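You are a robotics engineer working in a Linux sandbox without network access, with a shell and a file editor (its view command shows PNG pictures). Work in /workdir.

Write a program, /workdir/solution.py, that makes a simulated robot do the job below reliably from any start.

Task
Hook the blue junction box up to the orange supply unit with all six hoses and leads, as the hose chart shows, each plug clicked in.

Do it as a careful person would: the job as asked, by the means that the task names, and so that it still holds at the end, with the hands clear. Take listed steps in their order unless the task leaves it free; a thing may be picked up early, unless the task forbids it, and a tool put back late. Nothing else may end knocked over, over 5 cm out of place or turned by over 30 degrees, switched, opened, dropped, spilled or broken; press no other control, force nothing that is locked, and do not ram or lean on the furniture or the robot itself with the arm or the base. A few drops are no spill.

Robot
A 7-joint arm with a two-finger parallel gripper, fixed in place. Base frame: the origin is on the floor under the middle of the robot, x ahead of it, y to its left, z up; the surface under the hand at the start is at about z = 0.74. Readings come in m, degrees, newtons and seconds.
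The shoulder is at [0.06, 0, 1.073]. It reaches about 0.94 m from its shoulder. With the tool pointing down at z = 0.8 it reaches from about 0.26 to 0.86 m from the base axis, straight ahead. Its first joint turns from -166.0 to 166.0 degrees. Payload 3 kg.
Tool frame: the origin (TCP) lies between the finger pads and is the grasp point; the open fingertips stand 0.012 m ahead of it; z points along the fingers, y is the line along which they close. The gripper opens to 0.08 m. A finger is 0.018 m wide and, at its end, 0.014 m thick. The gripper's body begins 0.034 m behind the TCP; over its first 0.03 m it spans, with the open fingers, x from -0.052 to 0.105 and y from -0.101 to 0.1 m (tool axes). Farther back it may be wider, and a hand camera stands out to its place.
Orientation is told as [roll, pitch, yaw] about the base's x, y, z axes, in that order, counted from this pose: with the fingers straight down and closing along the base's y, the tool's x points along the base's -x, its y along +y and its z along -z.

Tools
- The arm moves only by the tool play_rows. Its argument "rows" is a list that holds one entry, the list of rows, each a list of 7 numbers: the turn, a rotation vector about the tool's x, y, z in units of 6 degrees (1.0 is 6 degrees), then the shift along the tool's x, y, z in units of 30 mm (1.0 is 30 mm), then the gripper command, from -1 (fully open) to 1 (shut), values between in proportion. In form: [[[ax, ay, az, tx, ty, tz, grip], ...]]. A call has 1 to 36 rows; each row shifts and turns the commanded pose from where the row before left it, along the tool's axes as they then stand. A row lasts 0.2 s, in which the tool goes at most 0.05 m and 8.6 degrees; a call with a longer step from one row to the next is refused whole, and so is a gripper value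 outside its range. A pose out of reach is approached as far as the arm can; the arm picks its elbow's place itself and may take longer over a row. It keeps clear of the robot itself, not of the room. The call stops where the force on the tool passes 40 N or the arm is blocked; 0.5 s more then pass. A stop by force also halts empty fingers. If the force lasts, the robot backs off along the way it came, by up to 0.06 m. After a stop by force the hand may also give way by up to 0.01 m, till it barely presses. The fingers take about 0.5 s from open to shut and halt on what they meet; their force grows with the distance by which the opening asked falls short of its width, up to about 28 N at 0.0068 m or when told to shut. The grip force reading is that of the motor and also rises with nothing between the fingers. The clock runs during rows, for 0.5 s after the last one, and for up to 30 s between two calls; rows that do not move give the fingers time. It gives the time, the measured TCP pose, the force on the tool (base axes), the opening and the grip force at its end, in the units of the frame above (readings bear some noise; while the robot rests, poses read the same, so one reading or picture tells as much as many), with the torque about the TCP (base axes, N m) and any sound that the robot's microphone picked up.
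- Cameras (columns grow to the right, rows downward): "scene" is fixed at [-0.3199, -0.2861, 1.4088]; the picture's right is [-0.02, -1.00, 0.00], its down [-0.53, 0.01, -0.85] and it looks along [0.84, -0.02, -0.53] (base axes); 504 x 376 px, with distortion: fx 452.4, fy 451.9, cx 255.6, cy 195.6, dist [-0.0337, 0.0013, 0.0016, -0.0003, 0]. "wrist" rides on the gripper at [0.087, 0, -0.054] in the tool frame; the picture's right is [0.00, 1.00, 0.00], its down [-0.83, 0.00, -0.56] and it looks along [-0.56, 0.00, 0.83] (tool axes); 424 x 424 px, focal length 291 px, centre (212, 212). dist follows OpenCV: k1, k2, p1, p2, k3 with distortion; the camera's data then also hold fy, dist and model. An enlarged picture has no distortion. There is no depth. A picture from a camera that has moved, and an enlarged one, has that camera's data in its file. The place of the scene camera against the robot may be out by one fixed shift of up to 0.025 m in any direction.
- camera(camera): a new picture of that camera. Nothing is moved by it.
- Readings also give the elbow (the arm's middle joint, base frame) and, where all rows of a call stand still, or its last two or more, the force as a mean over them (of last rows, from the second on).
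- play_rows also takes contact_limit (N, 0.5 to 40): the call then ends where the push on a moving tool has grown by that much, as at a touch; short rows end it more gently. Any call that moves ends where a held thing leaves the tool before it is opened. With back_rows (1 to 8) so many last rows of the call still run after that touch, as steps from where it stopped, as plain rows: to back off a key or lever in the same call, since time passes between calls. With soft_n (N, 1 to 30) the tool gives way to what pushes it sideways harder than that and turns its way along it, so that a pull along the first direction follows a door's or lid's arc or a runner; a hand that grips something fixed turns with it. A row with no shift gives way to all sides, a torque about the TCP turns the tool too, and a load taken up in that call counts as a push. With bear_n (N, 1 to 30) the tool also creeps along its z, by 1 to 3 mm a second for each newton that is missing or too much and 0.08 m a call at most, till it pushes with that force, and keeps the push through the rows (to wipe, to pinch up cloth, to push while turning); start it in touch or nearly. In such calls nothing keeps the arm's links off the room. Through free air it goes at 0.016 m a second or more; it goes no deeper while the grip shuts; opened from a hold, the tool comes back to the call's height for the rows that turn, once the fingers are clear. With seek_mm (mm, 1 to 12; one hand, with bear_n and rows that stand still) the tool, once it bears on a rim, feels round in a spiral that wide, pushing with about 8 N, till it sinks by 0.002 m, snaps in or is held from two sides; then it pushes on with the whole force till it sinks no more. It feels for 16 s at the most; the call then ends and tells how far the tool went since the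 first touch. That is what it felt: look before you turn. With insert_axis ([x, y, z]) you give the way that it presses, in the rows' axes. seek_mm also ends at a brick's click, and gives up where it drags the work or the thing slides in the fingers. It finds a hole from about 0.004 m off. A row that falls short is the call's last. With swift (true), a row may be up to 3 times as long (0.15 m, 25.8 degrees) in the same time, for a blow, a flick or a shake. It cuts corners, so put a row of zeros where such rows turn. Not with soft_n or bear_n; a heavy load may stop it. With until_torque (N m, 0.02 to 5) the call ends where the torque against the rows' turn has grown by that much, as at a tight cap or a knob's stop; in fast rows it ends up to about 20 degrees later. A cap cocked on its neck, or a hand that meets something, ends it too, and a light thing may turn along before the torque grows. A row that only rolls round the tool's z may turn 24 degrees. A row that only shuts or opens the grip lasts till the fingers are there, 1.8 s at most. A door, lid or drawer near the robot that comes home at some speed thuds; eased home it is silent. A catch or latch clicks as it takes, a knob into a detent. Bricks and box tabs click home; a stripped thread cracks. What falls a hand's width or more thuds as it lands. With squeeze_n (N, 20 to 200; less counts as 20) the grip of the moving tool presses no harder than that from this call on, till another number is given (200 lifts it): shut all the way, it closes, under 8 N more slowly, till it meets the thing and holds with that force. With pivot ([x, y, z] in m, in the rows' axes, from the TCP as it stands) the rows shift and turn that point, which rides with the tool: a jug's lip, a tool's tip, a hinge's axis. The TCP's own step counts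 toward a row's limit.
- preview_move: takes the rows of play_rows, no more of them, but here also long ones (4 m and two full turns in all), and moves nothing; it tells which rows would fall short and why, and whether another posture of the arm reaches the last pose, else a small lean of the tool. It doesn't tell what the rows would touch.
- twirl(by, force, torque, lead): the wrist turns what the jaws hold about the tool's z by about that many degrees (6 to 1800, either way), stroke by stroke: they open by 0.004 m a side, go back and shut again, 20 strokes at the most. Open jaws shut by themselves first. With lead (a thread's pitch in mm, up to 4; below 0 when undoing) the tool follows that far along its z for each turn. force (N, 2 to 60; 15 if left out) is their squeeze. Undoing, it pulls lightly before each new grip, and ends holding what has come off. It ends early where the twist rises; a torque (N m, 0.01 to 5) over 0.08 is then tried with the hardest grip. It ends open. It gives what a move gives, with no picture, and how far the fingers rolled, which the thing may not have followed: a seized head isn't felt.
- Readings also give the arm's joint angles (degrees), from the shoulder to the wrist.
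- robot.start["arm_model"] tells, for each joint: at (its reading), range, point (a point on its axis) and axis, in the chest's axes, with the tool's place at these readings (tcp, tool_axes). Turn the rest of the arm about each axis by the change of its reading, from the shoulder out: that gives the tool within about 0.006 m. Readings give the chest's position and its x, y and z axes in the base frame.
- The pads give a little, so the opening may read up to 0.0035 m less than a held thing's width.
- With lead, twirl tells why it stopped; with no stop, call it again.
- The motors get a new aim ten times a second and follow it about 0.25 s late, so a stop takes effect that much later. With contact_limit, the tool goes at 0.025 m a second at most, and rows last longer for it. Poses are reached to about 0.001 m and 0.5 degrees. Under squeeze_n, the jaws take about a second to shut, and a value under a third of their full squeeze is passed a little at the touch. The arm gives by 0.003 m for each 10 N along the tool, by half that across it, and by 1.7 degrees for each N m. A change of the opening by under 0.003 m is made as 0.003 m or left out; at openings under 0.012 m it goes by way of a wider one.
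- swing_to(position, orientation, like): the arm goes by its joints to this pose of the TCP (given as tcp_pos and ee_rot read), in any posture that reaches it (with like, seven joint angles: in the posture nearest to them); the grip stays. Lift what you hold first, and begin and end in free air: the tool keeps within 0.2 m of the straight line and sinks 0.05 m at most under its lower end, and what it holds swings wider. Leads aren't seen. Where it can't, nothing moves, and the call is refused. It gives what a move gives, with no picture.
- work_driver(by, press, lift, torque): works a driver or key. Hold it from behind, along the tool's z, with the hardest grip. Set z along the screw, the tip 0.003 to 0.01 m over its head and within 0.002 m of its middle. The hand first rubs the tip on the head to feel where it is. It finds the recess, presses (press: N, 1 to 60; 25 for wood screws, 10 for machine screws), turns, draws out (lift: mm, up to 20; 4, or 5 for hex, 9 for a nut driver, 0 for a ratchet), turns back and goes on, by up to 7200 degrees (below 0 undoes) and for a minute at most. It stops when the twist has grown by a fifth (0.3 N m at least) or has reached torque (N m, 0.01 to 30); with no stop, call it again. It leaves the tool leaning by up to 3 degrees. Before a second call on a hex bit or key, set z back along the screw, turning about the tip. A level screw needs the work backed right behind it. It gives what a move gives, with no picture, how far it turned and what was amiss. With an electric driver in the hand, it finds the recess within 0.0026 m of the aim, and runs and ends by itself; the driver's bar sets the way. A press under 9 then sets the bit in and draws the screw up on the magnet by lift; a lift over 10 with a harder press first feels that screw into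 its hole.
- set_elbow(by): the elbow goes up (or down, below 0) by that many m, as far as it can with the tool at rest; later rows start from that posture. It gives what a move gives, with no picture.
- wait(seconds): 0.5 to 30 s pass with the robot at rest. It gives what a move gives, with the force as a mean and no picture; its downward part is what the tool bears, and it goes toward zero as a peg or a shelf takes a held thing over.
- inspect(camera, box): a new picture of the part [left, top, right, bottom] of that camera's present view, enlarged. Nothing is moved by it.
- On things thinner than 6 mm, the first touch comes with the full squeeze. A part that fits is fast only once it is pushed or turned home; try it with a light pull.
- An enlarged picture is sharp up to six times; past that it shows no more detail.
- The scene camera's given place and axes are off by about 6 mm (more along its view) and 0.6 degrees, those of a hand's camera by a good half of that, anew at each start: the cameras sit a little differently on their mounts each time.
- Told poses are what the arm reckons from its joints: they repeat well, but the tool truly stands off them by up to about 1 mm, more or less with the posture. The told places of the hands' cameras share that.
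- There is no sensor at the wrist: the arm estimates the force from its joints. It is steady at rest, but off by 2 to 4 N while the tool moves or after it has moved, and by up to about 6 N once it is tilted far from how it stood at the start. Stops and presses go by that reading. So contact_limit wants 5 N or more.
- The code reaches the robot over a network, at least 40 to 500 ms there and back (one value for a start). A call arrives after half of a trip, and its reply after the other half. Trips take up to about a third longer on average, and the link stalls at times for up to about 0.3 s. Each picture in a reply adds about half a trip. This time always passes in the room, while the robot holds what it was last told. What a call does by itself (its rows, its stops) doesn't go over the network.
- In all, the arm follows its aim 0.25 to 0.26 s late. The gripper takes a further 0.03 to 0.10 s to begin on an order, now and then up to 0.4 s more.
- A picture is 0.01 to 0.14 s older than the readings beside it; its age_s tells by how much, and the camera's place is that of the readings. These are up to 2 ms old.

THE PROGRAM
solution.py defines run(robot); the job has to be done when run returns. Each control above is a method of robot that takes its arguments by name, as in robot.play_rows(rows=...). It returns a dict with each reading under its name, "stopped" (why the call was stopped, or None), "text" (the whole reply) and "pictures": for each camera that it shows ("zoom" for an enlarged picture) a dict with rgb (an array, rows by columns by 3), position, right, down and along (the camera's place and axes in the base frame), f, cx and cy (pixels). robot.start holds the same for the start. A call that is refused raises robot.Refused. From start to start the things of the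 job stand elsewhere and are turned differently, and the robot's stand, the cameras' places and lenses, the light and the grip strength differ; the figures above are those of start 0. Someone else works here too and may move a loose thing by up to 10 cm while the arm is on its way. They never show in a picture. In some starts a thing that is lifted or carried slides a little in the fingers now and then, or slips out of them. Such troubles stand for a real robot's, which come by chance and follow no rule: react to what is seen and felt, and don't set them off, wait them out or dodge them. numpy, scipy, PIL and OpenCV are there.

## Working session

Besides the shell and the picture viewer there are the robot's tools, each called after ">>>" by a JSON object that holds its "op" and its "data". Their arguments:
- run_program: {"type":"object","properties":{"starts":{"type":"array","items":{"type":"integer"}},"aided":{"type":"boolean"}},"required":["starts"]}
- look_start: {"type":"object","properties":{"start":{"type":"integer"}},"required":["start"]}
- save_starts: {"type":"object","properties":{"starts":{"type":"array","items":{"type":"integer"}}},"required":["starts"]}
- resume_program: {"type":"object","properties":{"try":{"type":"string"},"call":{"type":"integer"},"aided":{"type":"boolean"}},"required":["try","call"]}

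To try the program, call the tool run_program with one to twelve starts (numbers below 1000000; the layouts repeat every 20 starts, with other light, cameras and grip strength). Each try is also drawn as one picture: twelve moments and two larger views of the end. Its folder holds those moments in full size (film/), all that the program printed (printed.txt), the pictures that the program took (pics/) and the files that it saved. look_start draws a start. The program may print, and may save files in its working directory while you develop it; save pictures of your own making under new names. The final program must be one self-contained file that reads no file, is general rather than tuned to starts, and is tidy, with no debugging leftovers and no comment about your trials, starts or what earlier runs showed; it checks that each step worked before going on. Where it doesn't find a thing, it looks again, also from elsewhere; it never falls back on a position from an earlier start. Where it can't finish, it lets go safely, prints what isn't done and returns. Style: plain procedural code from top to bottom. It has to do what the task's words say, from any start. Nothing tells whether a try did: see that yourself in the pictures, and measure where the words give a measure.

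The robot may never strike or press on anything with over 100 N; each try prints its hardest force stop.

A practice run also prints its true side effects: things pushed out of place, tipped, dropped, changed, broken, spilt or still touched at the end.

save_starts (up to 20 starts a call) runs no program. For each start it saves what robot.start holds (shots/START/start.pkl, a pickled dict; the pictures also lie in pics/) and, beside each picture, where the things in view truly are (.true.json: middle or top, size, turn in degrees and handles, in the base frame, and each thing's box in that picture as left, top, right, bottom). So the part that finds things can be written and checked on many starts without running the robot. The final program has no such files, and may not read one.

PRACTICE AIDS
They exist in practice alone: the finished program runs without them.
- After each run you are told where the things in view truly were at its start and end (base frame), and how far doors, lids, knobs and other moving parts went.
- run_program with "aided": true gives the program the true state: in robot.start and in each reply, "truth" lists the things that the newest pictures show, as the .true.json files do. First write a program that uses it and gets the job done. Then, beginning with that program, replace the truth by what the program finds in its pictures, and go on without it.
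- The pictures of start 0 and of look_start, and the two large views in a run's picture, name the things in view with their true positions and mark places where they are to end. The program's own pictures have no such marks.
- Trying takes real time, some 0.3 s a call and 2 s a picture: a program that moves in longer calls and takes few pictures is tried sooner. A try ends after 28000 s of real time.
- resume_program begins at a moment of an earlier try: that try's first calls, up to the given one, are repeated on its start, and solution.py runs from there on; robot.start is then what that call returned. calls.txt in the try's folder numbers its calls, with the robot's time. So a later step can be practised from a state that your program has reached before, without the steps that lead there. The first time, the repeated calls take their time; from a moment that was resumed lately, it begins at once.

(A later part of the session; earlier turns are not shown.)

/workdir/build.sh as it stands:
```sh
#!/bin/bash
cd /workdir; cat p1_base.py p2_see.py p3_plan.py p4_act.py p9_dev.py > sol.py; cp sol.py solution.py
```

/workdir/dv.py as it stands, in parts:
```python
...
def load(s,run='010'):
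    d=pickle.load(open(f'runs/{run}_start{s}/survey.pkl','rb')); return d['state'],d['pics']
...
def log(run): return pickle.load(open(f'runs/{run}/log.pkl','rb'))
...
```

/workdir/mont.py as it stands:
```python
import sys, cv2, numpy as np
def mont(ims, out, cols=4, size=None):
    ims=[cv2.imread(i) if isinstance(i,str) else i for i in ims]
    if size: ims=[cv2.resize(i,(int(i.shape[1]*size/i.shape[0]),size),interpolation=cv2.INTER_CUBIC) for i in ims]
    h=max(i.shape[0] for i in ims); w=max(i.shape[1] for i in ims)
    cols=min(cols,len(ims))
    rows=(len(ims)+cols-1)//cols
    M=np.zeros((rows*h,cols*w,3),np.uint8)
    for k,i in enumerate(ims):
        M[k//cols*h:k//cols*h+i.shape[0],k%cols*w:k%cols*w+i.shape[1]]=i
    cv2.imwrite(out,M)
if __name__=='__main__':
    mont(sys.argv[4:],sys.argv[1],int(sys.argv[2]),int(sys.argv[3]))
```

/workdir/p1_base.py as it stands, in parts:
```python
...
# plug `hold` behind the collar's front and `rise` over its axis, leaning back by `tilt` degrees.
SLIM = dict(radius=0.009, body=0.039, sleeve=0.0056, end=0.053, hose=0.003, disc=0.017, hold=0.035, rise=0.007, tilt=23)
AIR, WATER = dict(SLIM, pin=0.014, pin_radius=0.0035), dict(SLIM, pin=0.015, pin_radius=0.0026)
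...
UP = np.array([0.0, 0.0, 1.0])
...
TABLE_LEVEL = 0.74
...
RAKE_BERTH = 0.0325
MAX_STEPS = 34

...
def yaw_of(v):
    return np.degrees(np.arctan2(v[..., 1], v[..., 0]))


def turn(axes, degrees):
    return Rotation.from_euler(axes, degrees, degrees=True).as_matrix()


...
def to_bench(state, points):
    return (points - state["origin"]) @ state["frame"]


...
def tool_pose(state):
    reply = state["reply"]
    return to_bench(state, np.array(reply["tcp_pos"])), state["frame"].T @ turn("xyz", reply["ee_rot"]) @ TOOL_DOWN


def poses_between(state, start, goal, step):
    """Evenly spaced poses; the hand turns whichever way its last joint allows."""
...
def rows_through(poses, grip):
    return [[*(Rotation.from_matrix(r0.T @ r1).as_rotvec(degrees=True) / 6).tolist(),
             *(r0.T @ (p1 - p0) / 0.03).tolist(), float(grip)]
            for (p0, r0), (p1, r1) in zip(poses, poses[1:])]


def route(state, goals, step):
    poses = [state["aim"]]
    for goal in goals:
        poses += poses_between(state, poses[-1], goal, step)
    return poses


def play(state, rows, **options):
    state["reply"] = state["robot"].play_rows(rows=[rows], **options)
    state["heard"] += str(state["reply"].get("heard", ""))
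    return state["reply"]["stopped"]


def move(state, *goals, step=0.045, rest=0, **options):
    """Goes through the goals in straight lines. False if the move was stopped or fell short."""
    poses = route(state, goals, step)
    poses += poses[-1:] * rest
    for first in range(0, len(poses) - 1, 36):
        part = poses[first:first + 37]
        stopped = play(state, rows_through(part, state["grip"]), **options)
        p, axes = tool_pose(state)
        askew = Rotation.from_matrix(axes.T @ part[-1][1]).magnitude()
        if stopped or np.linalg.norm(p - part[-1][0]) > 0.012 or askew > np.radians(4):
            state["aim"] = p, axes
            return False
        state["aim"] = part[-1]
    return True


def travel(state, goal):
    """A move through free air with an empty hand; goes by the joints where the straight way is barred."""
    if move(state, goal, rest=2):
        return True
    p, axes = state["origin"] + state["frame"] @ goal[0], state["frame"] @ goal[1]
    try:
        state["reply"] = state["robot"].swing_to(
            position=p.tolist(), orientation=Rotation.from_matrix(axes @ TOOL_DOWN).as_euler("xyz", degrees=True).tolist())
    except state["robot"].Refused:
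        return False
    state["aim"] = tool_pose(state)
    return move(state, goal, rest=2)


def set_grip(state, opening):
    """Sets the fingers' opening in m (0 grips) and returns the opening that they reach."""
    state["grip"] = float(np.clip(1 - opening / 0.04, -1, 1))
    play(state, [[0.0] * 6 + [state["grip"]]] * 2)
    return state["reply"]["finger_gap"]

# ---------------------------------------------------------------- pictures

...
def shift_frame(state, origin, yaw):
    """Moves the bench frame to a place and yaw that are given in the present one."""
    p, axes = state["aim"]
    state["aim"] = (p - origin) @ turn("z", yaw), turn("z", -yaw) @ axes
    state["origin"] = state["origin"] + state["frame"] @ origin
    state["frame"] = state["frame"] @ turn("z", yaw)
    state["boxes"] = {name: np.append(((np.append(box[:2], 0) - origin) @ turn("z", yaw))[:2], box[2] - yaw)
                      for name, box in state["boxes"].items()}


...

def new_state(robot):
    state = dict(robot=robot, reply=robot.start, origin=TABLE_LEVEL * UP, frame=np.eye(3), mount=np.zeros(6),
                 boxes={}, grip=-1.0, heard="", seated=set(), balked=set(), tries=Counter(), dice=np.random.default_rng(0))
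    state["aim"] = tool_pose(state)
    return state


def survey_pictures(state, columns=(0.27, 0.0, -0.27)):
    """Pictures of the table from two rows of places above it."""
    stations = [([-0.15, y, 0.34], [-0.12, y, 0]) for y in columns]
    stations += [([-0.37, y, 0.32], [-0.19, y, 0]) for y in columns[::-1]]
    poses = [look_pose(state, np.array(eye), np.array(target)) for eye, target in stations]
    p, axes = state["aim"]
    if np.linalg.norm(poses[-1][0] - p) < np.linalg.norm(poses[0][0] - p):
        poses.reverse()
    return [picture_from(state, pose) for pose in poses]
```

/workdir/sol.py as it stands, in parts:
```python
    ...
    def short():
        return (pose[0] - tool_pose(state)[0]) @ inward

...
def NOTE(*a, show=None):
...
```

```bash
cd /workdir && cat x1.py; cat sm.sh c.sh nt.sh tops.sh e2.py; nproc; ls runs | tail -30; du -sh runs; df -h . | tail -1
```

```text
_holding = holding
LIFT = dict(v=0.0068)
def holding(colour, pose, tilt, hold):
    p, axes = _holding(colour, pose, tilt, hold)
    p[..., 2] = np.maximum(p[..., 2], tip_depth(tilt + pose[..., 4]) + LIFT['v'])
    return p, axes
for c in ('white','yellow','blue','red'): PLUGS[c] = dict(PLUGS[c], tilt=25, hold=0.032)
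def _run(robot):
    state = new_state(robot); find_boxes(state)
    for colour, name in [('white','junction'),('white','supply'),('black','junction'),('black','supply'),('yellow','supply'),('yellow','junction'),('blue','supply'),('blue','junction')]:
        scene = survey(state); SCENE(state, scene)
        for plug in scene['plugs']:
            if plug['end'] == (name, colour) and look_closely(state, plug):
                o = plan_grasp(state, scene, plug)
                if o:
                    ok = connect(state, plug, o); print(colour, name, ok)
                    NOTE('RESULT', ok)
                else: print(colour, name, 'no room')
#!/bin/bash
# sm.sh NNN : one line of actions per start
for r in $(ls -d runs/$1_* | sort -V); do echo -n "${r#runs/} "; awk '
/^--- step/{n=$3; t=$7; pl=$9; se=$11; if(pl+se<12) printf "(%d?)",12-pl-se}
$1=="connect"{printf " %d:%s",n,toupper(substr($2,1,3))}
$1=="shift"{printf " %d:s-%s",n,substr($2,1,3)}
$1=="pull"{printf " %d:p-%s",n,substr($2,1,3)}
$1=="rake"{printf " %d:r-%s",n,substr($2,1,3)}
$1=="FAILED"||$1=="HOOKED"||$1=="SNAG"||$1=="STOP"||$1=="REFUSED"{printf "!%s",$1}
$1=="HEARD"{printf "!%s",$3}
$1=="NO"{printf "!NOWAY"}
$1=="LOST"||$1=="POPPED"{printf "!%s",$1}
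END{printf " => %d seated, %d steps, t=%d\n",se,n,t}' $r/notes.txt; done
#!/bin/bash
python3 calls.py "$@" | sed -e 's/play_rows //' -e 's/  */ /g' -e "s/{'contact_limit': /L/" -e 's/{} //' -e 's/stopped in //' -e 's/the force on the tool //' -e 's/\[\]//' | cut -c1-${W:-125}
#!/bin/bash
# nt.sh RUN first last : condensed notes
awk -v a=${2:-1} -v b=${3:-99} '/^--- step/{s=$3} s>=a&&s<=b' runs/$1/notes.txt | grep -v -e 'as was asked' -e 'it sank' -e '  order' -e '  touch' -e '  grasp' -e '  connect' | sed -e 's/  */ /g' -e 's/change.*//' -e 's/cost=[-0-9.]* //' | cut -c1-200
#!/bin/bash
# tops.sh RUN [first last size cols]
f=$(ls runs/$1/top*.png | sed -n "${2:-1},${3:-12}p"); python3 mont.py v/m.png ${5:-3} ${4:-230} $f
import os,sys
from dv import *
import sol
os.chdir('v'); open('notes.txt','w')
for fn in ('connect','shift_hose','rake','look_closely'): setattr(sol,fn,lambda *a:True)
ims=[]
for s in map(int,sys.argv[1:]):
    os.chdir('..'); st,pics=load(s); os.chdir('v'); st.update(seated=set(),balked=set(),tries=Counter(),dice=np.random.default_rng(0))
    t=time.time(); sc=read_table(st,[with_classes(st,p) for p in pics]); SCENE(st,sc); t1=time.time()
    take_step(st,sc); say(s,t1-t,time.time()-t1,[(p['colour'][:3],plan_grasp(st,sc,p) is not None) for p in sc['plugs'] if plan_grasp(st,sc,p) is None]); ims.append(DEV['im'])
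mont(ims,'m.png',2,330)
2
010_start9
011_start5
011_start9
012_start12
012_start2
012_start7
012_start9
013_start12
014_start12
014_start15
014_start18
014_start2
014_start20
014_start27
014_start3
014_start5
015_start100
015_start101
015_start102
015_start103
015_start104
015_start105
015_start106
015_start107
015_start108
015_start109
015_start110
015_start111
016_start106
016_start108
4.1G	runs
/dev/vda        252G  5.5G   76G   7% /
```

```bash
cd /workdir && ./sm.sh 015; cat dv.py why.py calls.py
```

```text
015_start100  1:s-red 2:s-red 3:s-gre 4:GRE 5:s-gre 6:s-gre 7:s-whi 8:s-gre 9:s-gre 10:s-gre 11:s-gre 12:GRE 13:RED 14:s-red 15:RED 16:WHI 17:WHI 18:s-bla 19:BLA 20:p-bla 21:s-bla 22:BLA 23:YEL 24:s-yel 25:s-yel 26:YEL 27:BLU 28:BLU => 12 seated, 29 steps, t=1587
015_start101  1:s-whi 2:s-whi 3:s-gre 4:s-gre 5:s-red 6:RED!FAILED 7:s-red 8:RED 9:s-red 10:RED 11:p-gre 12:s-gre 13:s-gre 14:GRE!STOP!FAILED 15:s-gre 16:s-whi 17:WHI 18:s-whi 19:s-whi 20:s-whi 21:s-whi 22:s-whi 23:WHI 24:GRE 25:s-gre 26:GRE!NOWAY 27:p-bla 28:BLA 29:s-bla 30:BLA 31:YEL!STOP!FAILED!NOWAY 32:s-yel!thud,!HOOKED!HOOKED!HOOKED(2?) 33:BLU(2?) 34:BLU => 9 seated, 34 steps, t=2040
015_start102  1:s-whi 2:s-whi 3:s-gre 4:s-gre 5:s-gre 6:r-red 7:s-red 8:RED 9:s-red 10:RED 11:GRE 12:s-gre 13:s-gre 14:s-gre 15:GRE 16:s-whi 17:p-whi 18:s-whi 19:WHI 20:s-whi 21:WHI 22:BLA 23:BLA 24:YEL 25:s-yel 26:s-yel 27:s-yel 28:s-yel 29:s-yel 30:s-yel 31:YEL 32:s-blu 33:s-blu 34:s-blu => 10 seated, 34 steps, t=1972
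015_start103  1:s-red 2:s-gre 3:p-gre 4:s-gre 5:s-whi 6:WHI 7:s-whi 8:s-whi 9:s-whi 10:WHI 11:p-gre 12:s-gre 13:s-gre 14:GRE!STOP!thud!FAILED 15:s-gre 16:GRE 17:s-gre 18:GRE 19:p-red!STOP 20:s-red 21:RED 22:s-red 23:s-red 24:s-red(1?) 25:RED 26:BLA 27:BLA 28:YEL 29:YEL 30:BLU!STOP!STOP!thud!FAILED 31:s-blu 32:BLU!STOP!FAILED 33:s-blu 34:BLU => 10 seated, 34 steps, t=1784
015_start104  1:s-whi 2:s-whi 3:s-red!STOP 4:s-red 5:p-gre 6:s-gre 7:GRE 8:s-gre 9:s-gre 10:s-red 11:GRE 12:RED!STOP!FAILED 13:s-red 14:s-red 15:RED 16:RED 17:WHI 18:p-whi 19:WHI 20:BLA 21:BLA 22:YEL 23:s-yel 24:YEL 25:s-blu 26:BLU 27:BLU => 12 seated, 28 steps, t=1537
015_start105  1:s-red 2:s-red 3:p-gre 4:s-gre 5:GRE 6:s-gre 7:GRE 8:RED 9:p-red 10:s-red 11:s-red 12:s-whi 13:s-bla(1?) 14:s-whi 15:s-red 16:s-red 17:RED 18:WHI 19:s-whi 20:s-whi 21:WHI 22:BLA 23:BLA 24:YEL 25:YEL 26:BLU 27:BLU => 12 seated, 28 steps, t=1510
015_start106  1:s-red(1?) 2:s-red!STOP 3:p-gre 4:s-gre 5:GRE 6:s-gre 7:GRE 8:RED 9:RED 10:s-whi 11:s-whi!NOWAY 12:WHI 13:s-whi 14:WHI 15:s-bla 16:BLA 17:s-bla 18:BLA 19:YEL!FAILED 20:s-yel 21:YEL 22:YEL 23:BLU 24:BLU => 12 seated, 25 steps, t=1446
015_start107  1:s-gre 2:s-red 3:s-gre 4:p-red 5:p-red 6:WHI!STOP 7:s-whi 8:WHI 9:p-red(1?) 10:s-red(1?) 11:s-gre(1?) 12:GRE(1?) 13:GRE(1?) 14:RED 15:s-red 16:s-red 17:s-red 18:RED 19:s-bla 20:BLA 21:p-bla 22:s-bla 23:BLA!FAILED 24:s-bla 25:BLA 26:YEL 27:s-yel 28:s-yel 29:s-yel 30:s-yel 31:p-yel 32:s-yel 33:YEL 34:BLU => 10 seated, 34 steps, t=1896
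015_start108  1:s-red 2:s-red 3:s-whi 4:p-gre 5:p-gre(1?) 6:s-gre 7:GRE 8:p-gre 9:GRE 10:WHI 11:WHI 12:RED 13:RED 14:BLA 15:s-bla 16:BLA 17:YEL 18:YEL 19:BLU 20:BLU => 12 seated, 21 steps, t=1182
015_start109  1:s-gre 2:s-red 3:s-red 4:s-gre 5:s-gre 6:s-gre 7:GRE 8:p-gre 9:s-gre 10:GRE 11:s-whi 12:s-whi 13:WHI 14:WHI 15:s-red 16:RED 17:RED 18:BLA 19:s-bla 20:BLA 21:YEL 22:YEL 23:BLU 24:BLU => 12 seated, 25 steps, t=1477
015_start110  1:s-red 2:s-red 3:p-gre 4:s-gre 5:GRE 6:s-gre 7:GRE 8:RED 9:s-red 10:s-red 11:s-red 12:s-red 13:RED 14:WHI 15:WHI 16:BLA!STOP!STOP!FAILED 17:s-bla 18:BLA 19:s-bla 20:BLA 21:YEL 22:YEL 23:BLU 24:BLU => 12 seated, 25 steps, t=1595
015_start111  1:s-red 2:s-red!STOP 3:s-red 4:s-gre 5:s-gre 6:s-whi 7:GRE!STOP 8:s-gre 9:s-gre 10:s-whi 11:s-gre 12:s-gre 13:GRE 14:RED 15:RED 16:s-whi 17:WHI 18:p-whi 19:s-whi 20:WHI 21:BLA 22:s-bla 23:BLA!STOP!thud!FAILED 24:s-bla 25:BLA!STOP!FAILED 26:s-bla 27:BLA 28:YEL!STOP!FAILED 29:s-yel 30:YEL!FAILED 31:s-yel 32:YEL 33:YEL 34:s-blu => 10 seated, 34 steps, t=1843
import pickle,cv2,numpy as np,json,time
from sol import *
from mont import mont
np.set_printoptions(precision=4,suppress=True,linewidth=160)
PAL=np.array([[0,200,0],[0,0,255],[255,255,255],[200,0,200],[255,80,0],[0,220,255]],float)
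def paint(cl): return (cl@PAL).clip(0,255).astype(np.uint8)
def load(s,run='010'):
    d=pickle.load(open(f'runs/{run}_start{s}/survey.pkl','rb')); return d['state'],d['pics']
def truth(s,st):
    import glob
    out=[]
    for f in sorted(glob.glob(f'shots/{s%20}/pics/*.true.json')):
        for t in json.load(open(f))['things']:
            if t['name'].endswith('plug'):
                p=to_bench(st,np.array(t['centre']))
                if all(np.linalg.norm(p-q[1])>0.003 for q in out): out.append((t['name'].split()[0],p,t['yaw']+90-yaw_of(st['frame'][:,0]),t['tilt']))
    return out
def log(run): return pickle.load(open(f'runs/{run}/log.pkl','rb'))
def scn(run,k):
    d=pickle.load(open(f'runs/{run}/scene{k:02d}.pkl','rb')); return d['state'],d['scene'],d['n']
def cams(L,a,b): return [(i,L[i][2]) for i in range(a,min(b,len(L))) if L[i][0]=='camera']
def vpaint(v): 
    im=paint(np.dstack([v['classes'][c] for c in COLOURS])); im[v['clear']==0]=60; return im
def overlay(v,c,pose,im=None,k=1):
    im=v['rgb'][:,:,::-1].copy() if im is None else im
    z=PLUGS[c]; a=heading(pose[3],pose[4]); l=heading(pose[3]+90); u=np.cross(a,l); t=np.linspace(0,2*np.pi,24)
    for s,r in ((-z['pin'],z['pin_radius']),(0,z['radius']),(COLLAR,z['radius']),(z['body'],z['radius']),(z['end'],z['hose'])):
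        cv2.polylines(im,[((project(v,plug_point(pose,s)+r*(np.outer(np.cos(t),l)+np.outer(np.sin(t),u)))*k+(k-1)/2)*16).astype(np.int32)],True,(255,255,0),1,cv2.LINE_AA,4)
    return im
def true_plug(st,reply,c,near):
    T=[t for t in reply.get('truth',[]) if t['name']==c+' plug']
    T=[(to_bench(st,np.array(t['centre'])),t['yaw']+90-yaw_of(st['frame'][:,0]),t['tilt']-90,t['size']) for t in T]
    T=[t for t in T if np.linalg.norm(t[0]-near)<0.04]
    return T[0] if T else None
import sys
from dv import *
np.set_printoptions(precision=3)
def why(st,sc,plug):
    colour,pose=plug['colour'],plug['pose']
    maps=obstacles(st,dict(sc,plugs=[o for o in sc['plugs'] if o is not plug])); others=obstacles(st,sc,all_but(colour))[0][0]
    tilt,hold=plug_grip(colour,pose); p,ax=holding(colour,pose,tilt,hold); op=2*PLUGS[colour]['radius']+0.005
    parts=[placed(q,p,ax) for q in hand_points(op)]
    d=list(map(overlap,maps[0],parts))
    r=[]
    if d[0]>=.002: r.append('finger %.0f'%(d[0]*1000))
    if d[1]>=.002:
        k=(maps[0][1][cells(parts[1])]-parts[1][:,2]).argmax(); r.append('body %.0f at tool %s'%(d[1]*1000,hand_points(op)[1][k]))
    if between_fingers(others,p,ax,op): r.append('between')
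    tw=wrist_twist(st,p,0)-wrap(pose[3])
    if abs(tw)>=152: r.append('twist %.0f'%tw)
    if stretch(st,p,ax)>=.7: r.append('stretch')
    if hold>=PLUGS[colour]['body']+.001: r.append('hold')
    return r
if __name__=='__main__':
  import glob,re
  for run in sorted(glob.glob('runs/'+sys.argv[1]+'*')):
    run=run[5:]; txt=open(f'runs/{run}/notes.txt').read().split('--- step ')[1:]
    for t in txt:
        k=int(t.split()[0]); m=re.search(r'\n  (shift|pull|rake) (\w+) \[([^\]]*)\]',t); h=re.findall(r'\n  hose (\w+)',t)
        if not m or m[2]!=h[-1]: continue
        st,sc,n=scn(run,k); pose=np.array(m[3].split(),float)
        if pose[0]>-0.105: continue
        plug=min(sc['plugs'],key=lambda p:np.linalg.norm(p['pose'][:2]-pose[:2]))
        print(run[-3:],k,m[1],m[2][:3],plug['pose'][[0,1,3,4]].round(2),why(st,sc,plug) or ('balk' if plug['end'] in st['balked'] else 'closer' if 'target' in t else 'way'))
import sys,os
from dv import *
np.set_printoptions(precision=3)
run=sys.argv[1]; L=log(run); st,_,_=scn(run,1)
for a in sys.argv[2:]:
  a,b=map(int,a.split('-'))
  for i in range(a,b+1):
    n,k,r=L[i]
    if isinstance(r,str) or 'tcp_pos' not in r: print(i,n); continue
    st['reply']=r; p,ax=tool_pose(st)
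    print(i,n,len(k['rows'][0]) if 'rows' in k else '',{q:v for q,v in k.items() if q in('contact_limit','seek_mm')},p,'yaw %.0f'%(yaw_of(ax[:,1])-90),'gap',r['finger_gap'],r['contact_force'],np.round(r['joint angles']).astype(int) if os.environ.get('J') else '',[x[:12] for x in r if 'reach' in x or 'short' in x],str(r['stopped'] or '')[:75],r.get('heard',''))
  print()
```

```bash
cd /workdir && cat > j1.py <<'E'
import sys,glob
from dv import *
for run in sorted(glob.glob('runs/015*')):
    run=run[5:]; L=log(run); out=[]
    for f in sorted(glob.glob(f'runs/{run}/scene*.pkl'))[::3]:
        d=pickle.load(open(f,'rb')); j=np.round(d['state']['reply']['joint angles']).astype(int)
        out.append('%d/%d/%d/%d'%(j[0],j[1],j[2],j[4]))
    print(run[-3:],np.round(L[0][2]['joint angles']).astype(int)[[0,1,2,4]],' '.join(out), 'swings',sum(l[0]=='swing_to' for l in L))
E
python3 j1.py; grep -h STOP runs/015*/notes.txt | cut -c1-140 | head -30
```

```text
100 [ 18 -36   0   0] 21/12/-12/8 -36/17/48/-10 6/12/3/4 30/13/-22/10 76/78/-100/76 76/79/-101/77 77/72/-97/72 22/63/-66/71 19/58/-56/62 77/80/-101/78 swings 1
101 [ 36 -14   2   0] 38/10/18/1 70/9/-16/8 8/14/49/-7 -5/20/64/-16 -64/-20/115/26 -56/-78/79/76 -54/-74/81/73 -53/-64/86/66 -56/-76/81/74 8/47/42/-4 -51/-44/95/50 -53/-64/86/66 swings 2
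102 [  7 -29   1   1] 26/19/34/-7 62/16/-5/6 29/18/31/-6 -57/-64/90/66 2/52/54/-10 33/18/27/-5 -58/-74/84/74 -58/-73/84/74 -58/-71/85/72 15/43/33/7 56/42/-27/46 -1/55/60/-16 swings 3
103 [56 -4  0  0] 125/50/-94/54 122/67/-99/66 122/69/-100/67 58/2/-14/5 -3/62/64/-31 1/56/51/-20 51/3/-7/5 13/4/32/1 8/51/38/-11 45/2/-1/4 -126/-54/132/45 -5/69/75/-41 swings 2
104 [ -6 -19  -9  -4] 21/6/-23/7 127/-62/-114/-28 -42/7/42/-1 76/46/-89/50 74/65/-96/64 72/72/-99/70 13/58/-60/61 71/78/-102/74 73/70/-98/68 73/73/-100/70 swings 0
105 [ 31 -30   1   0] 61/14/-17/9 55/14/-12/7 -1/20/49/-13 -76/-29/113/33 -78/-29/115/32 -2/59/53/-15 -20/39/75/-36 -70/-43/101/47 -69/-70/85/70 -69/-69/86/69 swings 0
106 [ 23 -28   1   0] 59/14/-9/7 -64/-40/104/45 -63/-74/83/74 -64/-77/81/76 -63/-66/87/67 -64/-79/80/78 -64/-76/81/76 -64/-43/102/47 -64/-78/81/76 swings 0
107 [  4 -37   2   1] 41/21/14/-1 -73/-41/113/43 30/23/27/-7 63/47/-44/62 79/23/-29/16 18/26/41/-14 13/28/47/-18 -67/-53/101/56 -67/-78/82/79 -108/-59/115/79 -67/-74/85/75 -67/-61/94/63 swings 3
108 [-20 -41  -6  -4] 32/8/16/2 38/8/10/3 -59/-55/89/58 -58/-55/89/58 -62/-81/77/77 -62/-82/77/78 -61/-77/79/74 swings 0
109 [  2 -25   1   0] 50/14/0/4 80/16/-32/14 -66/-36/107/40 -62/-61/90/63 -63/-79/80/78 -64/-75/82/74 -63/-77/81/76 -63/-70/85/70 -63/-76/82/75 swings 1
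110 [-21 -32  -2  -1] 10/17/-6/6 -10/17/16/-1 -120/-32/116/35 -116/-39/109/42 -26/48/21/12 -24/19/31/-7 -42/26/53/-19 -31/21/40/-11 -14/17/21/-3 swings 5
111 [ 28 -27   2   1] 55/14/-12/7 6/42/28/12 -71/-40/104/44 -69/-69/86/69 -71/-80/79/78 -70/-72/84/71 -117/-57/116/74 -68/-75/82/74 -115/-60/112/78 -90/-20/130/21 -18/65/73/-30 -70/-44/101/48 swings 1
  STOP 387 play_rows stopped in row 4: the held thing left the tool; the commanded pose is now the me [-1.9, 4.6, -0.1]
  STOP 861 play_rows stopped in row 1: the force on the tool passed its limit at 40 N (the readings a [-3.7, 2.3, -1.9]
  STOP 372 play_rows stopped in row 6: the held thing left the tool; the commanded pose is now the me [0.9, -3.1, 0.0]
  STOP 508 play_rows stopped in row 6: the force on the tool passed its limit at 40 N (the readings a [1.1, -1.5, 0.7]
  STOP 836 play_rows stopped in row 6: the force on the tool passed its limit at 40 N (the readings a [0.6, -1.3, 0.5]
  STOP 838 play_rows stopped in row 6: the held thing left the tool; the commanded pose is now the me [-1.8, -1.4, -0.2]
  STOP 890 play_rows stopped in row 4: the held thing left the tool; the commanded pose is now the me [-1.4, -1.4, -0.3]
  STOP 89 play_rows stopped in row 1: the force on the tool passed its limit at 40 N (the readings a [0.7, 0.6, 0.7]
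  STOP 327 play_rows stopped in row 1: the force on the tool passed its limit at 40 N (the readings a [1.2, -0.4, 1.1]
  STOP 61 play_rows stopped in row 1: the force on the tool passed its limit at 40 N (the readings a [-1.8, 0.8, 1.4]
  STOP 161 swing_to the force on the tool passed its limit at 40 N (the readings are from after the  [0.6, 1.1, 0.5]
  STOP 464 play_rows stopped in row 6: the force on the tool passed its limit at 40 N (the readings a [0.6, 1.7, -0.8]
  STOP 466 play_rows stopped in row 4: the held thing left the tool; the commanded pose is now the me [0.1, -0.9, -0.6]
  STOP 60 play_rows stopped in row 1: the force on the tool passed its limit at 40 N (the readings a [-0.6, 1.1, 0.7]
  STOP 185 play_rows stopped in row 1: the force on the tool passed its limit at 40 N (the readings a [-1.5, 0.3, 2.6]
  STOP 639 play_rows stopped in row 7: the held thing left the tool; the commanded pose is now the me [-1.0, 1.3, 0.1]
  STOP 691 play_rows stopped in row 4: the held thing left the tool; the commanded pose is now the me [0.8, 0.7, 0.9]
  STOP 777 play_rows stopped in row 4: the held thing left the tool; the commanded pose is now the me [-0.5, 0.4, -0.1]
```

```bash
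cd /workdir && W=170 ./c.sh 015_start103 833-839 370-373 506-509; W=170 ./c.sh 015_start110 461-467;  W=170 ./c.sh 015_start111 636-640 689-692 775-778; W=170 ./c.sh 015_start101 385-388 859-862; W=170 ./c.sh 015_start104 87-90 325-328
```

```text
833 2 [-0.257 0.233 0.219] yaw 83 gap 0.0304 [0.6, -0.4, -0.6]  
834 4 [-0.257 0.233 0.075] yaw 83 gap 0.0304 [1.2, -1.7, -0.3]  
835 2 [-0.253 0.233 0.037] yaw 83 gap 0.0304 [-0.1, -0.5, -0.6]  
836 6 L8} [-0.253 0.233 0.015] yaw 83 gap 0.0304 [0.6, -1.3, 0.5]  row 6: passed its limit at 40 N (the readi 
837 2 [-0.253 0.233 0.015] yaw 83 gap 0.0157 [0.8, -1.2, 0.4]  
838 14 [-0.203 0.217 0.106] yaw 61 gap 0.0 [-1.8, -1.4, -0.2]  row 6: the held thing left the tool; the commanded pose is now t thud
839 2 [-0.203 0.217 0.105] yaw 62 gap 0.014 [-1.1, -2.4, -0.6]  

370 6 L8} [-0.253 0.056 0.021] yaw -267 gap 0.0347 [1.3, -1.3, 1.2]  
371 2 [-0.253 0.056 0.021] yaw -267 gap 0.0196 [1.4, -1.2, 0.6]  
372 16 [-0.216 0.089 0.104] yaw 74 gap 0.0 [0.9, -3.1, 0.0]  row 6: the held thing left the tool; the commanded pose is now t thud
373 2 [-0.216 0.089 0.104] yaw 75 gap 0.014 [1.0, -3.4, -0.1]  

506 4 [-0.186 -0.106 0.073] yaw 71 gap 0.0143 [0.7, -1.5, 0.6]  
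507 2 [-0.183 -0.106 0.035] yaw 71 gap 0.0143 [0.0, -2.5, 0.7]  
508 6 L8} [-0.183 -0.106 0.014] yaw 71 gap 0.0143 [1.1, -1.5, 0.7]  row 6: passed its limit at 40 N (the readi 
509 2 [-0.183 -0.106 0.014] yaw 71 gap 0.0053 [1.0, -1.9, 0.3]  

461 2 [-0.273 -0.359 0.219] yaw -90 gap 0.0375 [0.4, 0.2, -1.3]  
462 4 [-0.274 -0.358 0.074] yaw -90 gap 0.0375 [0.1, 1.4, 0.5]  
463 2 [-0.27 -0.359 0.036] yaw -90 gap 0.0375 [1.4, -0.3, 1.6]  
464 6 L8} [-0.27 -0.358 0.014] yaw -90 gap 0.0375 [0.6, 1.7, -0.8]  row 6: passed its limit at 40 N (the readi 
465 2 [-0.27 -0.358 0.014] yaw -90 gap 0.0225 [-0.1, 2.2, -3.0]  
466 16 [-0.271 -0.359 0.102] yaw -90 gap 0.0 [0.1, -0.9, -0.6]  row 4: the held thing left the tool; the commanded pose is now t 
467 2 [-0.27 -0.359 0.101] yaw -90 gap 0.014 [0.1, -1.1, -0.4]  

636 2 [-0.238 0.167 0.036] yaw 86 gap 0.037 [-0.4, -0.1, 1.0]  
637 6 L8} [-0.238 0.167 0.014] yaw 86 gap 0.037 [-1.3, 0.4, 1.6]  
638 2 [-0.238 0.167 0.014] yaw 86 gap 0.0222 [-1.3, 0.1, 1.7]  
639 15 [-0.203 0.143 0.105] yaw 67 gap 0.0 [-1.0, 1.3, 0.1]  row 7: the held thing left the tool; the commanded pose is now t thud
640 2 [-0.203 0.143 0.105] yaw 68 gap 0.0141 [-0.9, 1.1, -0.1]  

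689 6 L8} [-0.24 0.155 0.015] yaw 84 gap 0.0374 [0.1, -0.4, 1.8]  
690 2 [-0.24 0.155 0.015] yaw 84 gap 0.0226 [-0.1, -0.5, 1.8]  
691 15 [-0.24 0.155 0.096] yaw 84 gap 0.0 [0.8, 0.7, 0.9]  row 4: the held thing left the tool; the commanded pose is now t 
692 2 [-0.24 0.155 0.096] yaw 84 gap 0.0141 [1.3, 1.0, 0.5]  

775 6 L8} [-0.305 0.279 0.017] yaw -270 gap 0.03 [0.4, 1.4, 3.0]  
776 2 [-0.305 0.279 0.017] yaw -270 gap 0.0155 [0.2, 1.2, 3.1]  
777 16 [-0.298 0.279 0.106] yaw 88 gap 0.0 [-0.5, 0.4, -0.1]  row 4: the held thing left the tool; the commanded pose is now t 
778 2 [-0.298 0.279 0.106] yaw 88 gap 0.0141 [-0.2, 0.3, 0.0]  

385 6 L8} [-0.14 0.369 0.016] yaw 80 gap 0.0341 [-2.5, 2.1, 0.1]  
386 2 [-0.14 0.369 0.016] yaw 80 gap 0.0197 [-2.5, 2.3, 0.2]  
387 14 [-0.135 0.361 0.106] yaw 76 gap 0.0 [-1.9, 4.6, -0.1]  row 4: the held thing left the tool; the commanded pose is now t 
388 2 [-0.135 0.361 0.106] yaw 76 gap 0.014 [-2.3, 3.5, -0.1]  

859 2 [-0.332 0.335 0.036] yaw 88 gap 0.03 [-2.4, 0.6, 2.5]  
860 6 L8} [-0.332 0.336 0.016] yaw 88 gap 0.03 [-1.6, 1.7, 2.3]  
861 2 [-0.333 0.336 0.016] yaw 88 gap 0.0216 [-3.7, 2.3, -1.9]  row 1: passed its limit at 40 N (the readi 
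862 2 [-0.334 0.336 0.016] yaw 88 gap 0.0356 [-2.0, 1.4, -0.4]  

87 3 [-0.227 0.075 0.037] yaw -50 gap 0.0047 [0.4, 0.4, 0.8]  
88 6 L8} [-0.227 0.074 0.016] yaw -50 gap 0.005 [0.2, 0.8, 1.1]  
89 2 [-0.227 0.074 0.015] yaw -50 gap 0.0187 [0.7, 0.6, 0.7]  row 1: passed its limit at 40 N (the readi 
90 11 L7} [-0.233 0.081 0.219] yaw -50 gap 0.0187 [1.0, -0.5, -0.2]  

325 2 [-0.147 -0.411 0.036] yaw -86 gap 0.0295 [1.2, -1.1, 0.0]  
326 6 L8} [-0.146 -0.412 0.016] yaw -86 gap 0.0295 [-0.3, -0.4, 5.0]  
327 2 [-0.146 -0.412 0.016] yaw -86 gap 0.0212 [1.2, -0.4, 1.1]  row 1: passed its limit at 40 N (the readi 
328 2 [-0.146 -0.412 0.016] yaw -86 gap 0.0353 [1.3, -0.4, 1.0]  
```

```bash
cd /workdir && cat > j2.py <<'E'
import sys,glob
from dv import *
seen=Counter()
for run in sorted(glob.glob('runs/015*')):
    run=run[5:]; L=log(run)
    for i,(n,k,r) in enumerate(L):
        if isinstance(r,dict):
            for x in r:
                if 'reach' in x or 'short' in x:
                    seen[x]+=1
                    if seen[x]<3: print(run,i,n,r['text'][:700],'\n')
            if r.get('stopped'):
                key=''.join(c for c in str(r['stopped']) if not c.isdigit())[:260]; seen[key]+=1
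for k,v in seen.items(): print(v,k)
E
python3 j2.py; cat runs/015_start103/printed.txt | tail -5; ls runs/015_start103 | grep -v -e top -e scene
```

```text
015_start100 97 play_rows time_s: 194.7
tcp_pos: [0.4192, -0.3795, 0.991]
ee_rot: [0.3, 29.2, -44.7]
contact_force: [0.9, 1.7, 0.1]
ft_torque: [-0.21, 0.08, 0.02]
finger_gap: 0.0798
grasp_force: 0.1
joint angles: [-163.8, -66.1, 90.4, 99.4, 48.5, 109.0, -39.8]
elbow: [0.361, 0.002, 1.2]
out of reach, approached as far as the arm can: row 6 (row 6: joint 1 at its end (1 is at the shoulder); short by 0.008 m and 0.0 degrees)
joints allow a turn about the tool's z of: [160.0, -170.0]
chest position: [-0.0, -0.0001, 1.073]
chest axes: [[1.0, 0.0, 0.0], [0.0, 1.0, 0.0], [0.0, 0.0, 1.0]] 

015_start101 877 play_rows time_s: 1911.3
tcp_pos: [0.3589, 0.0928, 0.9573]
ee_rot: [0.7, -23.6, -24.9]
contact_force: [-1.1, 0.6, 1.3]
ft_torque: [-0.13, -0.24, 0.29]
finger_gap: 0.08
grasp_force: 0.0
joint angles: [60.1, -51.7, -45.9, 173.9, -71.5, 54.5, 96.2]
elbow: [0.0049, -0.214, 1.314]
out of reach, approached as far as the arm can: row 10 (row 10: the arm would meet the robot's body; short by 0.016 m and 2.0 degrees)
joints allow a turn about the tool's z of: [20.0, 0.0]
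chest position: [-0.0001, -0.0, 1.0731]
chest axes: [[1.0, 0.0, 0.0], [0.0, 1.0, 0.0], [0.0, 0.0, 1.0]]
stops so far: 1, the hardest at 40 N 

233 stopped in row : the force on the tool changed by as much as was asked; the commanded pose now lies on the row's line, as far along as the tool got
25 out of reach, approached as far as the arm can
105 stopped in row : it sank and bears again, or is held from two sides; the commanded pose is now the measured one
8 stopped in row : the held thing left the tool; the commanded pose is now the measured one
9 stopped in row : the force on the tool passed its limit at  N (the readings are from after the stop); the commanded pose is now the measured one
1 the force on the tool passed its limit at  N (the readings are from after the stop); the commanded pose is now the measured one
seated 11
real 1457 steps 34 {'shift': 17, 'pull': 3, 'FAILED': 3}
calls.txt
film
film.png
log.pkl
notes.txt
pics
printed.txt
solution.py
```

```bash
cd /workdir && grep -h -A0 -e '  push' -e '  seek' -e '  touch' runs/015_start108/notes.txt | head -24 | cut -c1-120; W=150 ./c.sh 015_start108 $(python3 - <<'E'
from dv import *
L=log('015_start108'); k=[i for i,l in enumerate(L) if l[1].get('contact_limit')==26]
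print(' '.join('%d-%d'%(i-2,i+3) for i in k[:3]))
E
)
```

```text
  touch 0.01305 [1.1, -0.6, 0.4] 0.0197 
  seek [-1.054  1.499  1.394] [-1.6, -0.7, 2.0] snap
--
  touch 0.00406 [1.8, 2.0, 1.0] 0.0208 
  push [ 1.34   0.382 -0.259] [1.3, 0.1, 0.2] snap
--
  touch 0.004237 [1.3, -0.8, 1.1] 0.0158 
  push [ 1.164  0.384 -0.052] [-1.4, 1.1, 3.1] snap
--
  touch 0.006194 [0.2, 1.1, 1.1] 0.0158 
  seek [-3.694  0.498 -1.677] [-6.4, 1.1, 11.6] 
  push [-2.394  0.999 -2.677] [-1.2, 0.2, 4.4] 
  seek [ 1.906  0.302 -1.477] [-0.4, 0.4, 2.2] snap
--
  touch 0.01256 [1.4, 0.4, 2.0] 0.0158 
  seek [1.238 0.385 0.811] [-0.6, -0.3, 2.0] snap
--
  touch 0.01548 [0.7, -0.2, 2.2] 0.0158 
  seek [-0.48   0.6    0.297] [-1.0, -0.6, 2.1] snap
--
  touch 0.004295 [0.6, 1.6, 1.4] 0.0225 
  push [ 1.205  0.578 -0.644] [0.1, 0.9, 1.4] snap
--
  touch 0.006486 [0.1, -0.4, -0.9] 0.0225 
243 5 [-0.062 -0.222 0.06 ] yaw -0 gap 0.0208 [0.9, 0.9, 1.6]  
244 13 L8} [-0.043 -0.222 0.059] yaw -0 gap 0.0208 [1.8, 2.0, 1.0]  row 12: changed by as much as was asked; t 
245 12 L26} [-0.037 -0.222 0.06 ] yaw 0 gap 0.0206 [1.3, 0.1, 0.2]  row 12: changed by as much as was asked; t snap
246 1 [-0.037 -0.222 0.059] yaw -0 gap 0.0206 [1.3, 0.0, -0.7]  
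247 2 [-0.037 -0.223 0.06 ] yaw -0 gap 0.0336 [1.0, -0.2, 1.4]  
248 2 [-0.052 -0.223 0.097] yaw -0 gap 0.0336 [0.7, 0.3, 0.4]  

276 4 [-0.059 -0.11 0.062] yaw 0 gap 0.0158 [1.1, -0.2, 2.5]  
277 14 L8} [-0.04 -0.11 0.062] yaw 0 gap 0.0158 [1.3, -0.8, 1.1]  row 12: changed by as much as was asked; t 
278 12 L26} [-0.034 -0.11 0.062] yaw 0 gap 0.0158 [-1.4, 1.1, 3.1]  row 12: changed by as much as was asked; t snap
279 1 [-0.034 -0.11 0.062] yaw 0 gap 0.0158 [-1.5, 1.0, 2.5]  
280 2 [-0.034 -0.111 0.062] yaw -0 gap 0.0298 [1.0, -0.9, 2.0]  
281 2 [-0.05 -0.11 0.098] yaw -0 gap 0.0298 [0.6, 0.2, 2.2]  

310 14 L8} [-0.041 0.335 0.062] yaw -0 gap 0.0158 [0.2, 1.1, 1.1]  row 10: changed by as much as was asked; t 
311 10 {'seek_mm': 7} [-0.038 0.335 0.06 ] yaw -0 gap 0.0158 [-6.4, 1.1, 11.6]  
312 12 L26} [-0.037 0.336 0.059] yaw -0 gap 0.016 [-1.2, 0.2, 4.4]  row 9: changed by as much as was asked; th 
313 10 {'seek_mm': 7} [-0.033 0.335 0.06 ] yaw 1 gap 0.016 [-0.4, 0.4, 2.2]  row 10: it sank and bears again, or is held from two sides; the snap
314 1 [-0.033 0.335 0.06 ] yaw 1 gap 0.016 [0.9, 0.6, 1.5]  
315 2 [-0.033 0.335 0.06 ] yaw 1 gap 0.0298 [1.0, -0.1, 1.7]  
```

```bash
cd /workdir && mkdir -p old/v4 && cp p?_*.py old/v4/ && cat > ed1.py <<'E'
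import re
def sub(f, a, b, n=1):
    s=open(f).read(); assert s.count(a)>=1, (f,a)
    if n==1: assert s.count(a)==1, (f,a,s.count(a))
    open(f,'w').write(s.replace(a,b))
def block(f, start, stop, new):
    s=open(f).read(); i=s.index(start); j=s.index(stop,i+1) if stop else len(s)
    open(f,'w').write(s[:i]+new+s[j:])
E
cat > ed2.py <<'E'
from ed1 import *
f='p1_base.py'
sub(f,'hold=0.035, rise=0.007, tilt=23)','hold=0.032, rise=0.007, tilt=25)')
sub(f,'MAX_STEPS = 34','''# How low the fingertips go for a plug: down beside it, or only as far as the top of the hoses next to it.
DEEP, SHALLOW = 0.002, 0.0065
MAX_STEPS = 50''')
block(f,'def route(','# ---------------------------------------------------------------- pictures','''def play(state, rows, **options):
    state["reply"] = state["robot"].play_rows(rows=[rows], **options)
    state["heard"] += str(state["reply"].get("heard", ""))
    return state["reply"]["stopped"]


def fell_short(state):
    return any(key.startswith("out of reach") for key in state["reply"])


def move(state, *goals, step=0.045, rest=0, **options):
    """Goes through the goals in straight lines. False if the move was stopped or fell short."""
    poses = [tool_pose(state)]
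    for goal in goals:
        poses += poses_between(state, poses[-1], goal, step)
    poses += poses[-1:] * rest
    for first in range(0, len(poses) - 1, 36):
        part = poses[first:first + 37]
        stopped = play(state, rows_through(part, state["grip"]), **options)
        p, axes = tool_pose(state)
        askew = Rotation.from_matrix(axes.T @ part[-1][1]).magnitude()
        if stopped or np.linalg.norm(p - part[-1][0]) > 0.012 or askew > np.radians(4):
            return False
    return True


def unwind(state):
    """Takes the empty hand high above the table and brings the arm back to an easy posture there."""
    p, axes = tool_pose(state)
    p = np.array([p[0], p[1], max(p[2], 0.3)])
    high = state["origin"] + state["frame"] @ (p * [0, 0, 1] + [-0.15, np.clip(p[1], -0.2, 0.2), 0]) if state["boxes"] else np.array([0.45, 0, 0])
    high[2] = TABLE_LEVEL + 0.4
    move(state, (p, axes), (to_bench(state, high), axes))
    if tool_pose(state)[0][2] > 0.33:
        try:
            state["reply"] = state["robot"].swing_to(position=high.tolist(), orientation=[0.0, 0.0, float(yaw_of(high))],
                                                     like=[float(yaw_of(high)), -10.0, 0.0, 120.0, 0.0, 50.0, 0.0])
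        except state["robot"].Refused:
            pass
    NOTE("UNWIND", np.round(state["reply"]["joint angles"]))


def travel(state, goal):
    """A move through free air with an empty hand; tries again from an easy posture if the way is barred."""
    if move(state, goal, rest=2):
        return True
    if fell_short(state):
        unwind(state)
    return move(state, goal, rest=2)


def set_grip(state, opening):
    """Sets the fingers' opening in m (0 grips) and returns the opening that they reach."""
    state["grip"] = float(np.clip(1 - opening / 0.04, -1, 1))
    for _ in range(3):
        if not play(state, [[0.0] * 6 + [state["grip"]]] * 2):
            break
    return state["reply"]["finger_gap"]


''')
sub(f,'''    p, axes = state["aim"]
    state["aim"] = (p - origin) @ turn("z", yaw), turn("z", -yaw) @ axes
''','')
block(f,'def new_state(','def survey_pictures','''def new_state(robot):
    return dict(robot=robot, reply=robot.start, origin=TABLE_LEVEL * UP, frame=np.eye(3), mount=np.zeros(6), boxes={},
                grip=-1.0, heard="", seated=set(), balked=set(), tries=Counter(), dice=np.random.default_rng(0))


''')
sub(f,'''    p, axes = state["aim"]
    if np.linalg''','''    p = tool_pose(state)[0]
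    if np.linalg''')
E
python3 ed2.py; python3 - <<'E'
import sys; sys.path.insert(0,'/workdir')
import pickle,glob,numpy as np
for run in sorted(glob.glob('/workdir/runs/015*')):
    L=pickle.load(open(run+'/log.pkl','rb')); st=pickle.load(open(run+'/scene01.pkl','rb'))['state']
    print(run[-3:], st['origin'].round(2), round(np.degrees(np.arctan2(st['frame'][1,0],st['frame'][0,0]))), np.round(L[0][2]['joint angles']), L[0][2]['tcp_pos'], L[0][2]['ee_rot'])
    for i,(n,k,r) in enumerate(L):
        if isinstance(r,dict):
            for x in r:
                if 'reach' in x: print('    ',i,'gap',r['finger_gap'],'z %.2f'%(r['tcp_pos'][2]-.74),'r %.2f'%np.hypot(*r['tcp_pos'][:2]),str(r[x])[8:95])
E
```

```text
100 [ 0.65 -0.29  0.74] -45 [ 18. -36.   0. 150.   0.  66.  18.] [0.3954, 0.1109, 1.091] [0.0, 0.0, 0.0]
     97 gap 0.0798 z 0.25 r 0.57 ow 6: joint 1 at its end (1 is at the shoulder); short by 0.008 m and 0.0 degrees)
101 [0.66 0.2  0.74] 0 [ 36. -14.   2. 133.   0.  62.  37.] [0.4307, 0.2823, 1.0814] [0.0, 0.1, 0.0]
     877 gap 0.08 z 0.22 r 0.37 row 10: the arm would meet the robot's body; short by 0.016 m and 2.0 degrees)
     889 gap 0.0191 z 0.08 r 0.40 ow 5: joint 5, 6 at its end (1 is at the shoulder); short by 0.019 m and 0.0 degrees)
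     892 gap 0.0799 z 0.09 r 0.38 ow 4: joint 5, 6 at its end (1 is at the shoulder); short by 0.017 m and 0.0 degrees)
     895 gap 0.0198 z 0.09 r 0.35 ow 3: joint 5, 6 at its end (1 is at the shoulder); short by 0.008 m and 0.0 degrees)
     898 gap 0.08 z 0.08 r 0.34 ow 1: joint 5, 6 at its end (1 is at the shoulder); short by 0.012 m and 0.0 degrees)
     900 gap 0.08 z 0.09 r 0.36 ow 2: joint 5, 6 at its end (1 is at the shoulder); short by 0.028 m and 6.0 degrees)
102 [0.67 0.25 0.74] 0 [  7. -29.   1. 140.   1.  69.   8.] [0.4532, 0.056, 1.1226] [0.0, 0.0, 0.0]
     692 gap 0.08 z 0.22 r 0.39 ow 9: the arm would meet the robot's body; short by 0.013 m and 1.0 degrees)
     696 gap 0.055 z 0.12 r 0.39 ow 3: joint 5 at its end (1 is at the shoulder); short by 0.007 m and 0.0 degrees)
     699 gap 0.08 z 0.23 r 0.43 ow 3: joint 5, 6 at its end (1 is at the shoulder); short by 0.017 m and 2.0 degrees)
     711 gap 0.08 z 0.25 r 0.70 ow 5: joint 1 at its end (1 is at the shoulder); short by 0.03 m and 4.0 degrees)
     871 gap 0.0281 z 0.11 r 0.37 ow 4: joint 3, 7 at its end (1 is at the shoulder); short by 0.037 m and 1.0 degrees)
     888 gap 0.0282 z 0.11 r 0.37 ow 4: joint 3, 7 at its end (1 is at the shoulder); short by 0.037 m and 1.0 degrees)
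103 [0.72 0.1  0.74] 0 [ 56.  -4.   0. 124.   0.  60.  56.] [0.3495, 0.4376, 1.0657] [0.1, 0.0, 0.0]
     226 gap 0.0794 z 0.25 r 0.69 ow 6: joint 1 at its end (1 is at the shoulder); short by 0.014 m and 0.0 degrees)
     550 gap 0.0798 z 0.25 r 0.69 ow 6: joint 1 at its end (1 is at the shoulder); short by 0.012 m and 0.0 degrees)
104 [ 0.61 -0.4   0.74] -45 [ -6. -19.  -9. 141.  -4.  58. -13.] [0.4752, -0.1213, 1.0571] [0.0, -0.2, -0.1]
105 [0.76 0.15 0.74] 0 [ 31. -30.   1. 142.   0.  68.  32.] [0.3867, 0.2066, 1.1166] [0.0, 0.0, 0.0]
106 [0.71 0.2  0.74] 0 [ 23. -28.   1. 137.   0.  71.  24.] [0.4257, 0.1678, 1.1381] [0.0, 0.0, 0.0]
107 [0.71 0.25 0.74] 0 [  4. -37.   2. 143.   1.  74.   5.] [0.4128, 0.0381, 1.1418] [0.0, 0.1, -0.1]
     150 gap 0.08 z 0.25 r 0.74 ow 5: joint 1 at its end (1 is at the shoulder); short by 0.004 m and 0.0 degrees)
     160 gap 0.08 z 0.24 r 0.81 ow 6: the arm is stretched; short by 0.002 m and 5.0 degrees)
     292 gap 0.08 z 0.25 r 0.74 ow 6: joint 1 at its end (1 is at the shoulder); short by 0.035 m and 6.0 degrees)
108 [0.72 0.15 0.74] 0 [-20. -41.  -6. 147.  -4.  73. -23.] [0.3598, -0.1548, 1.1262] [0.0, 0.0, 0.0]
109 [0.72 0.2  0.74] 0 [  2. -25.   1. 140.   0.  66.   2.] [0.4701, 0.0191, 1.1023] [0.0, 0.0, 0.0]
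     77 gap 0.0794 z 0.25 r 0.72 ow 5: joint 1 at its end (1 is at the shoulder); short by 0.021 m and 2.0 degrees)
110 [ 0.68 -0.33  0.74] -45 [-21. -32.  -2. 148.  -1.  64. -22.] [0.4046, -0.1415, 1.0815] [0.0, 0.0, 0.0]
     186 gap 0.08 z 0.25 r 0.73 ow 9: joint 1 at its end (1 is at the shoulder); short by 0.024 m and 4.0 degrees)
     296 gap 0.08 z 0.25 r 0.64 ow 3: joint 1 at its end (1 is at the shoulder); short by 0.04 m and 0.0 degrees)
     589 gap 0.0795 z 0.25 r 0.64 ow 2: joint 1 at its end (1 is at the shoulder); short by 0.014 m and 0.0 degrees)
     657 gap 0.08 z 0.25 r 0.64 ow 3: joint 1 at its end (1 is at the shoulder); short by 0.039 m and 0.0 degrees)
     692 gap 0.08 z 0.25 r 0.64 ow 3: joint 1 at its end (1 is at the shoulder); short by 0.031 m and 0.0 degrees)
111 [0.77 0.15 0.74] 0 [ 28. -27.   2. 142.   1.  65.  30.] [0.4071, 0.2025, 1.1003] [0.1, -0.1, -0.2]
     951 gap 0.0795 z 0.24 r 0.80 ow 5: joint 3 at its end (1 is at the shoulder); short by 0.002 m and 3.0 degrees)
```

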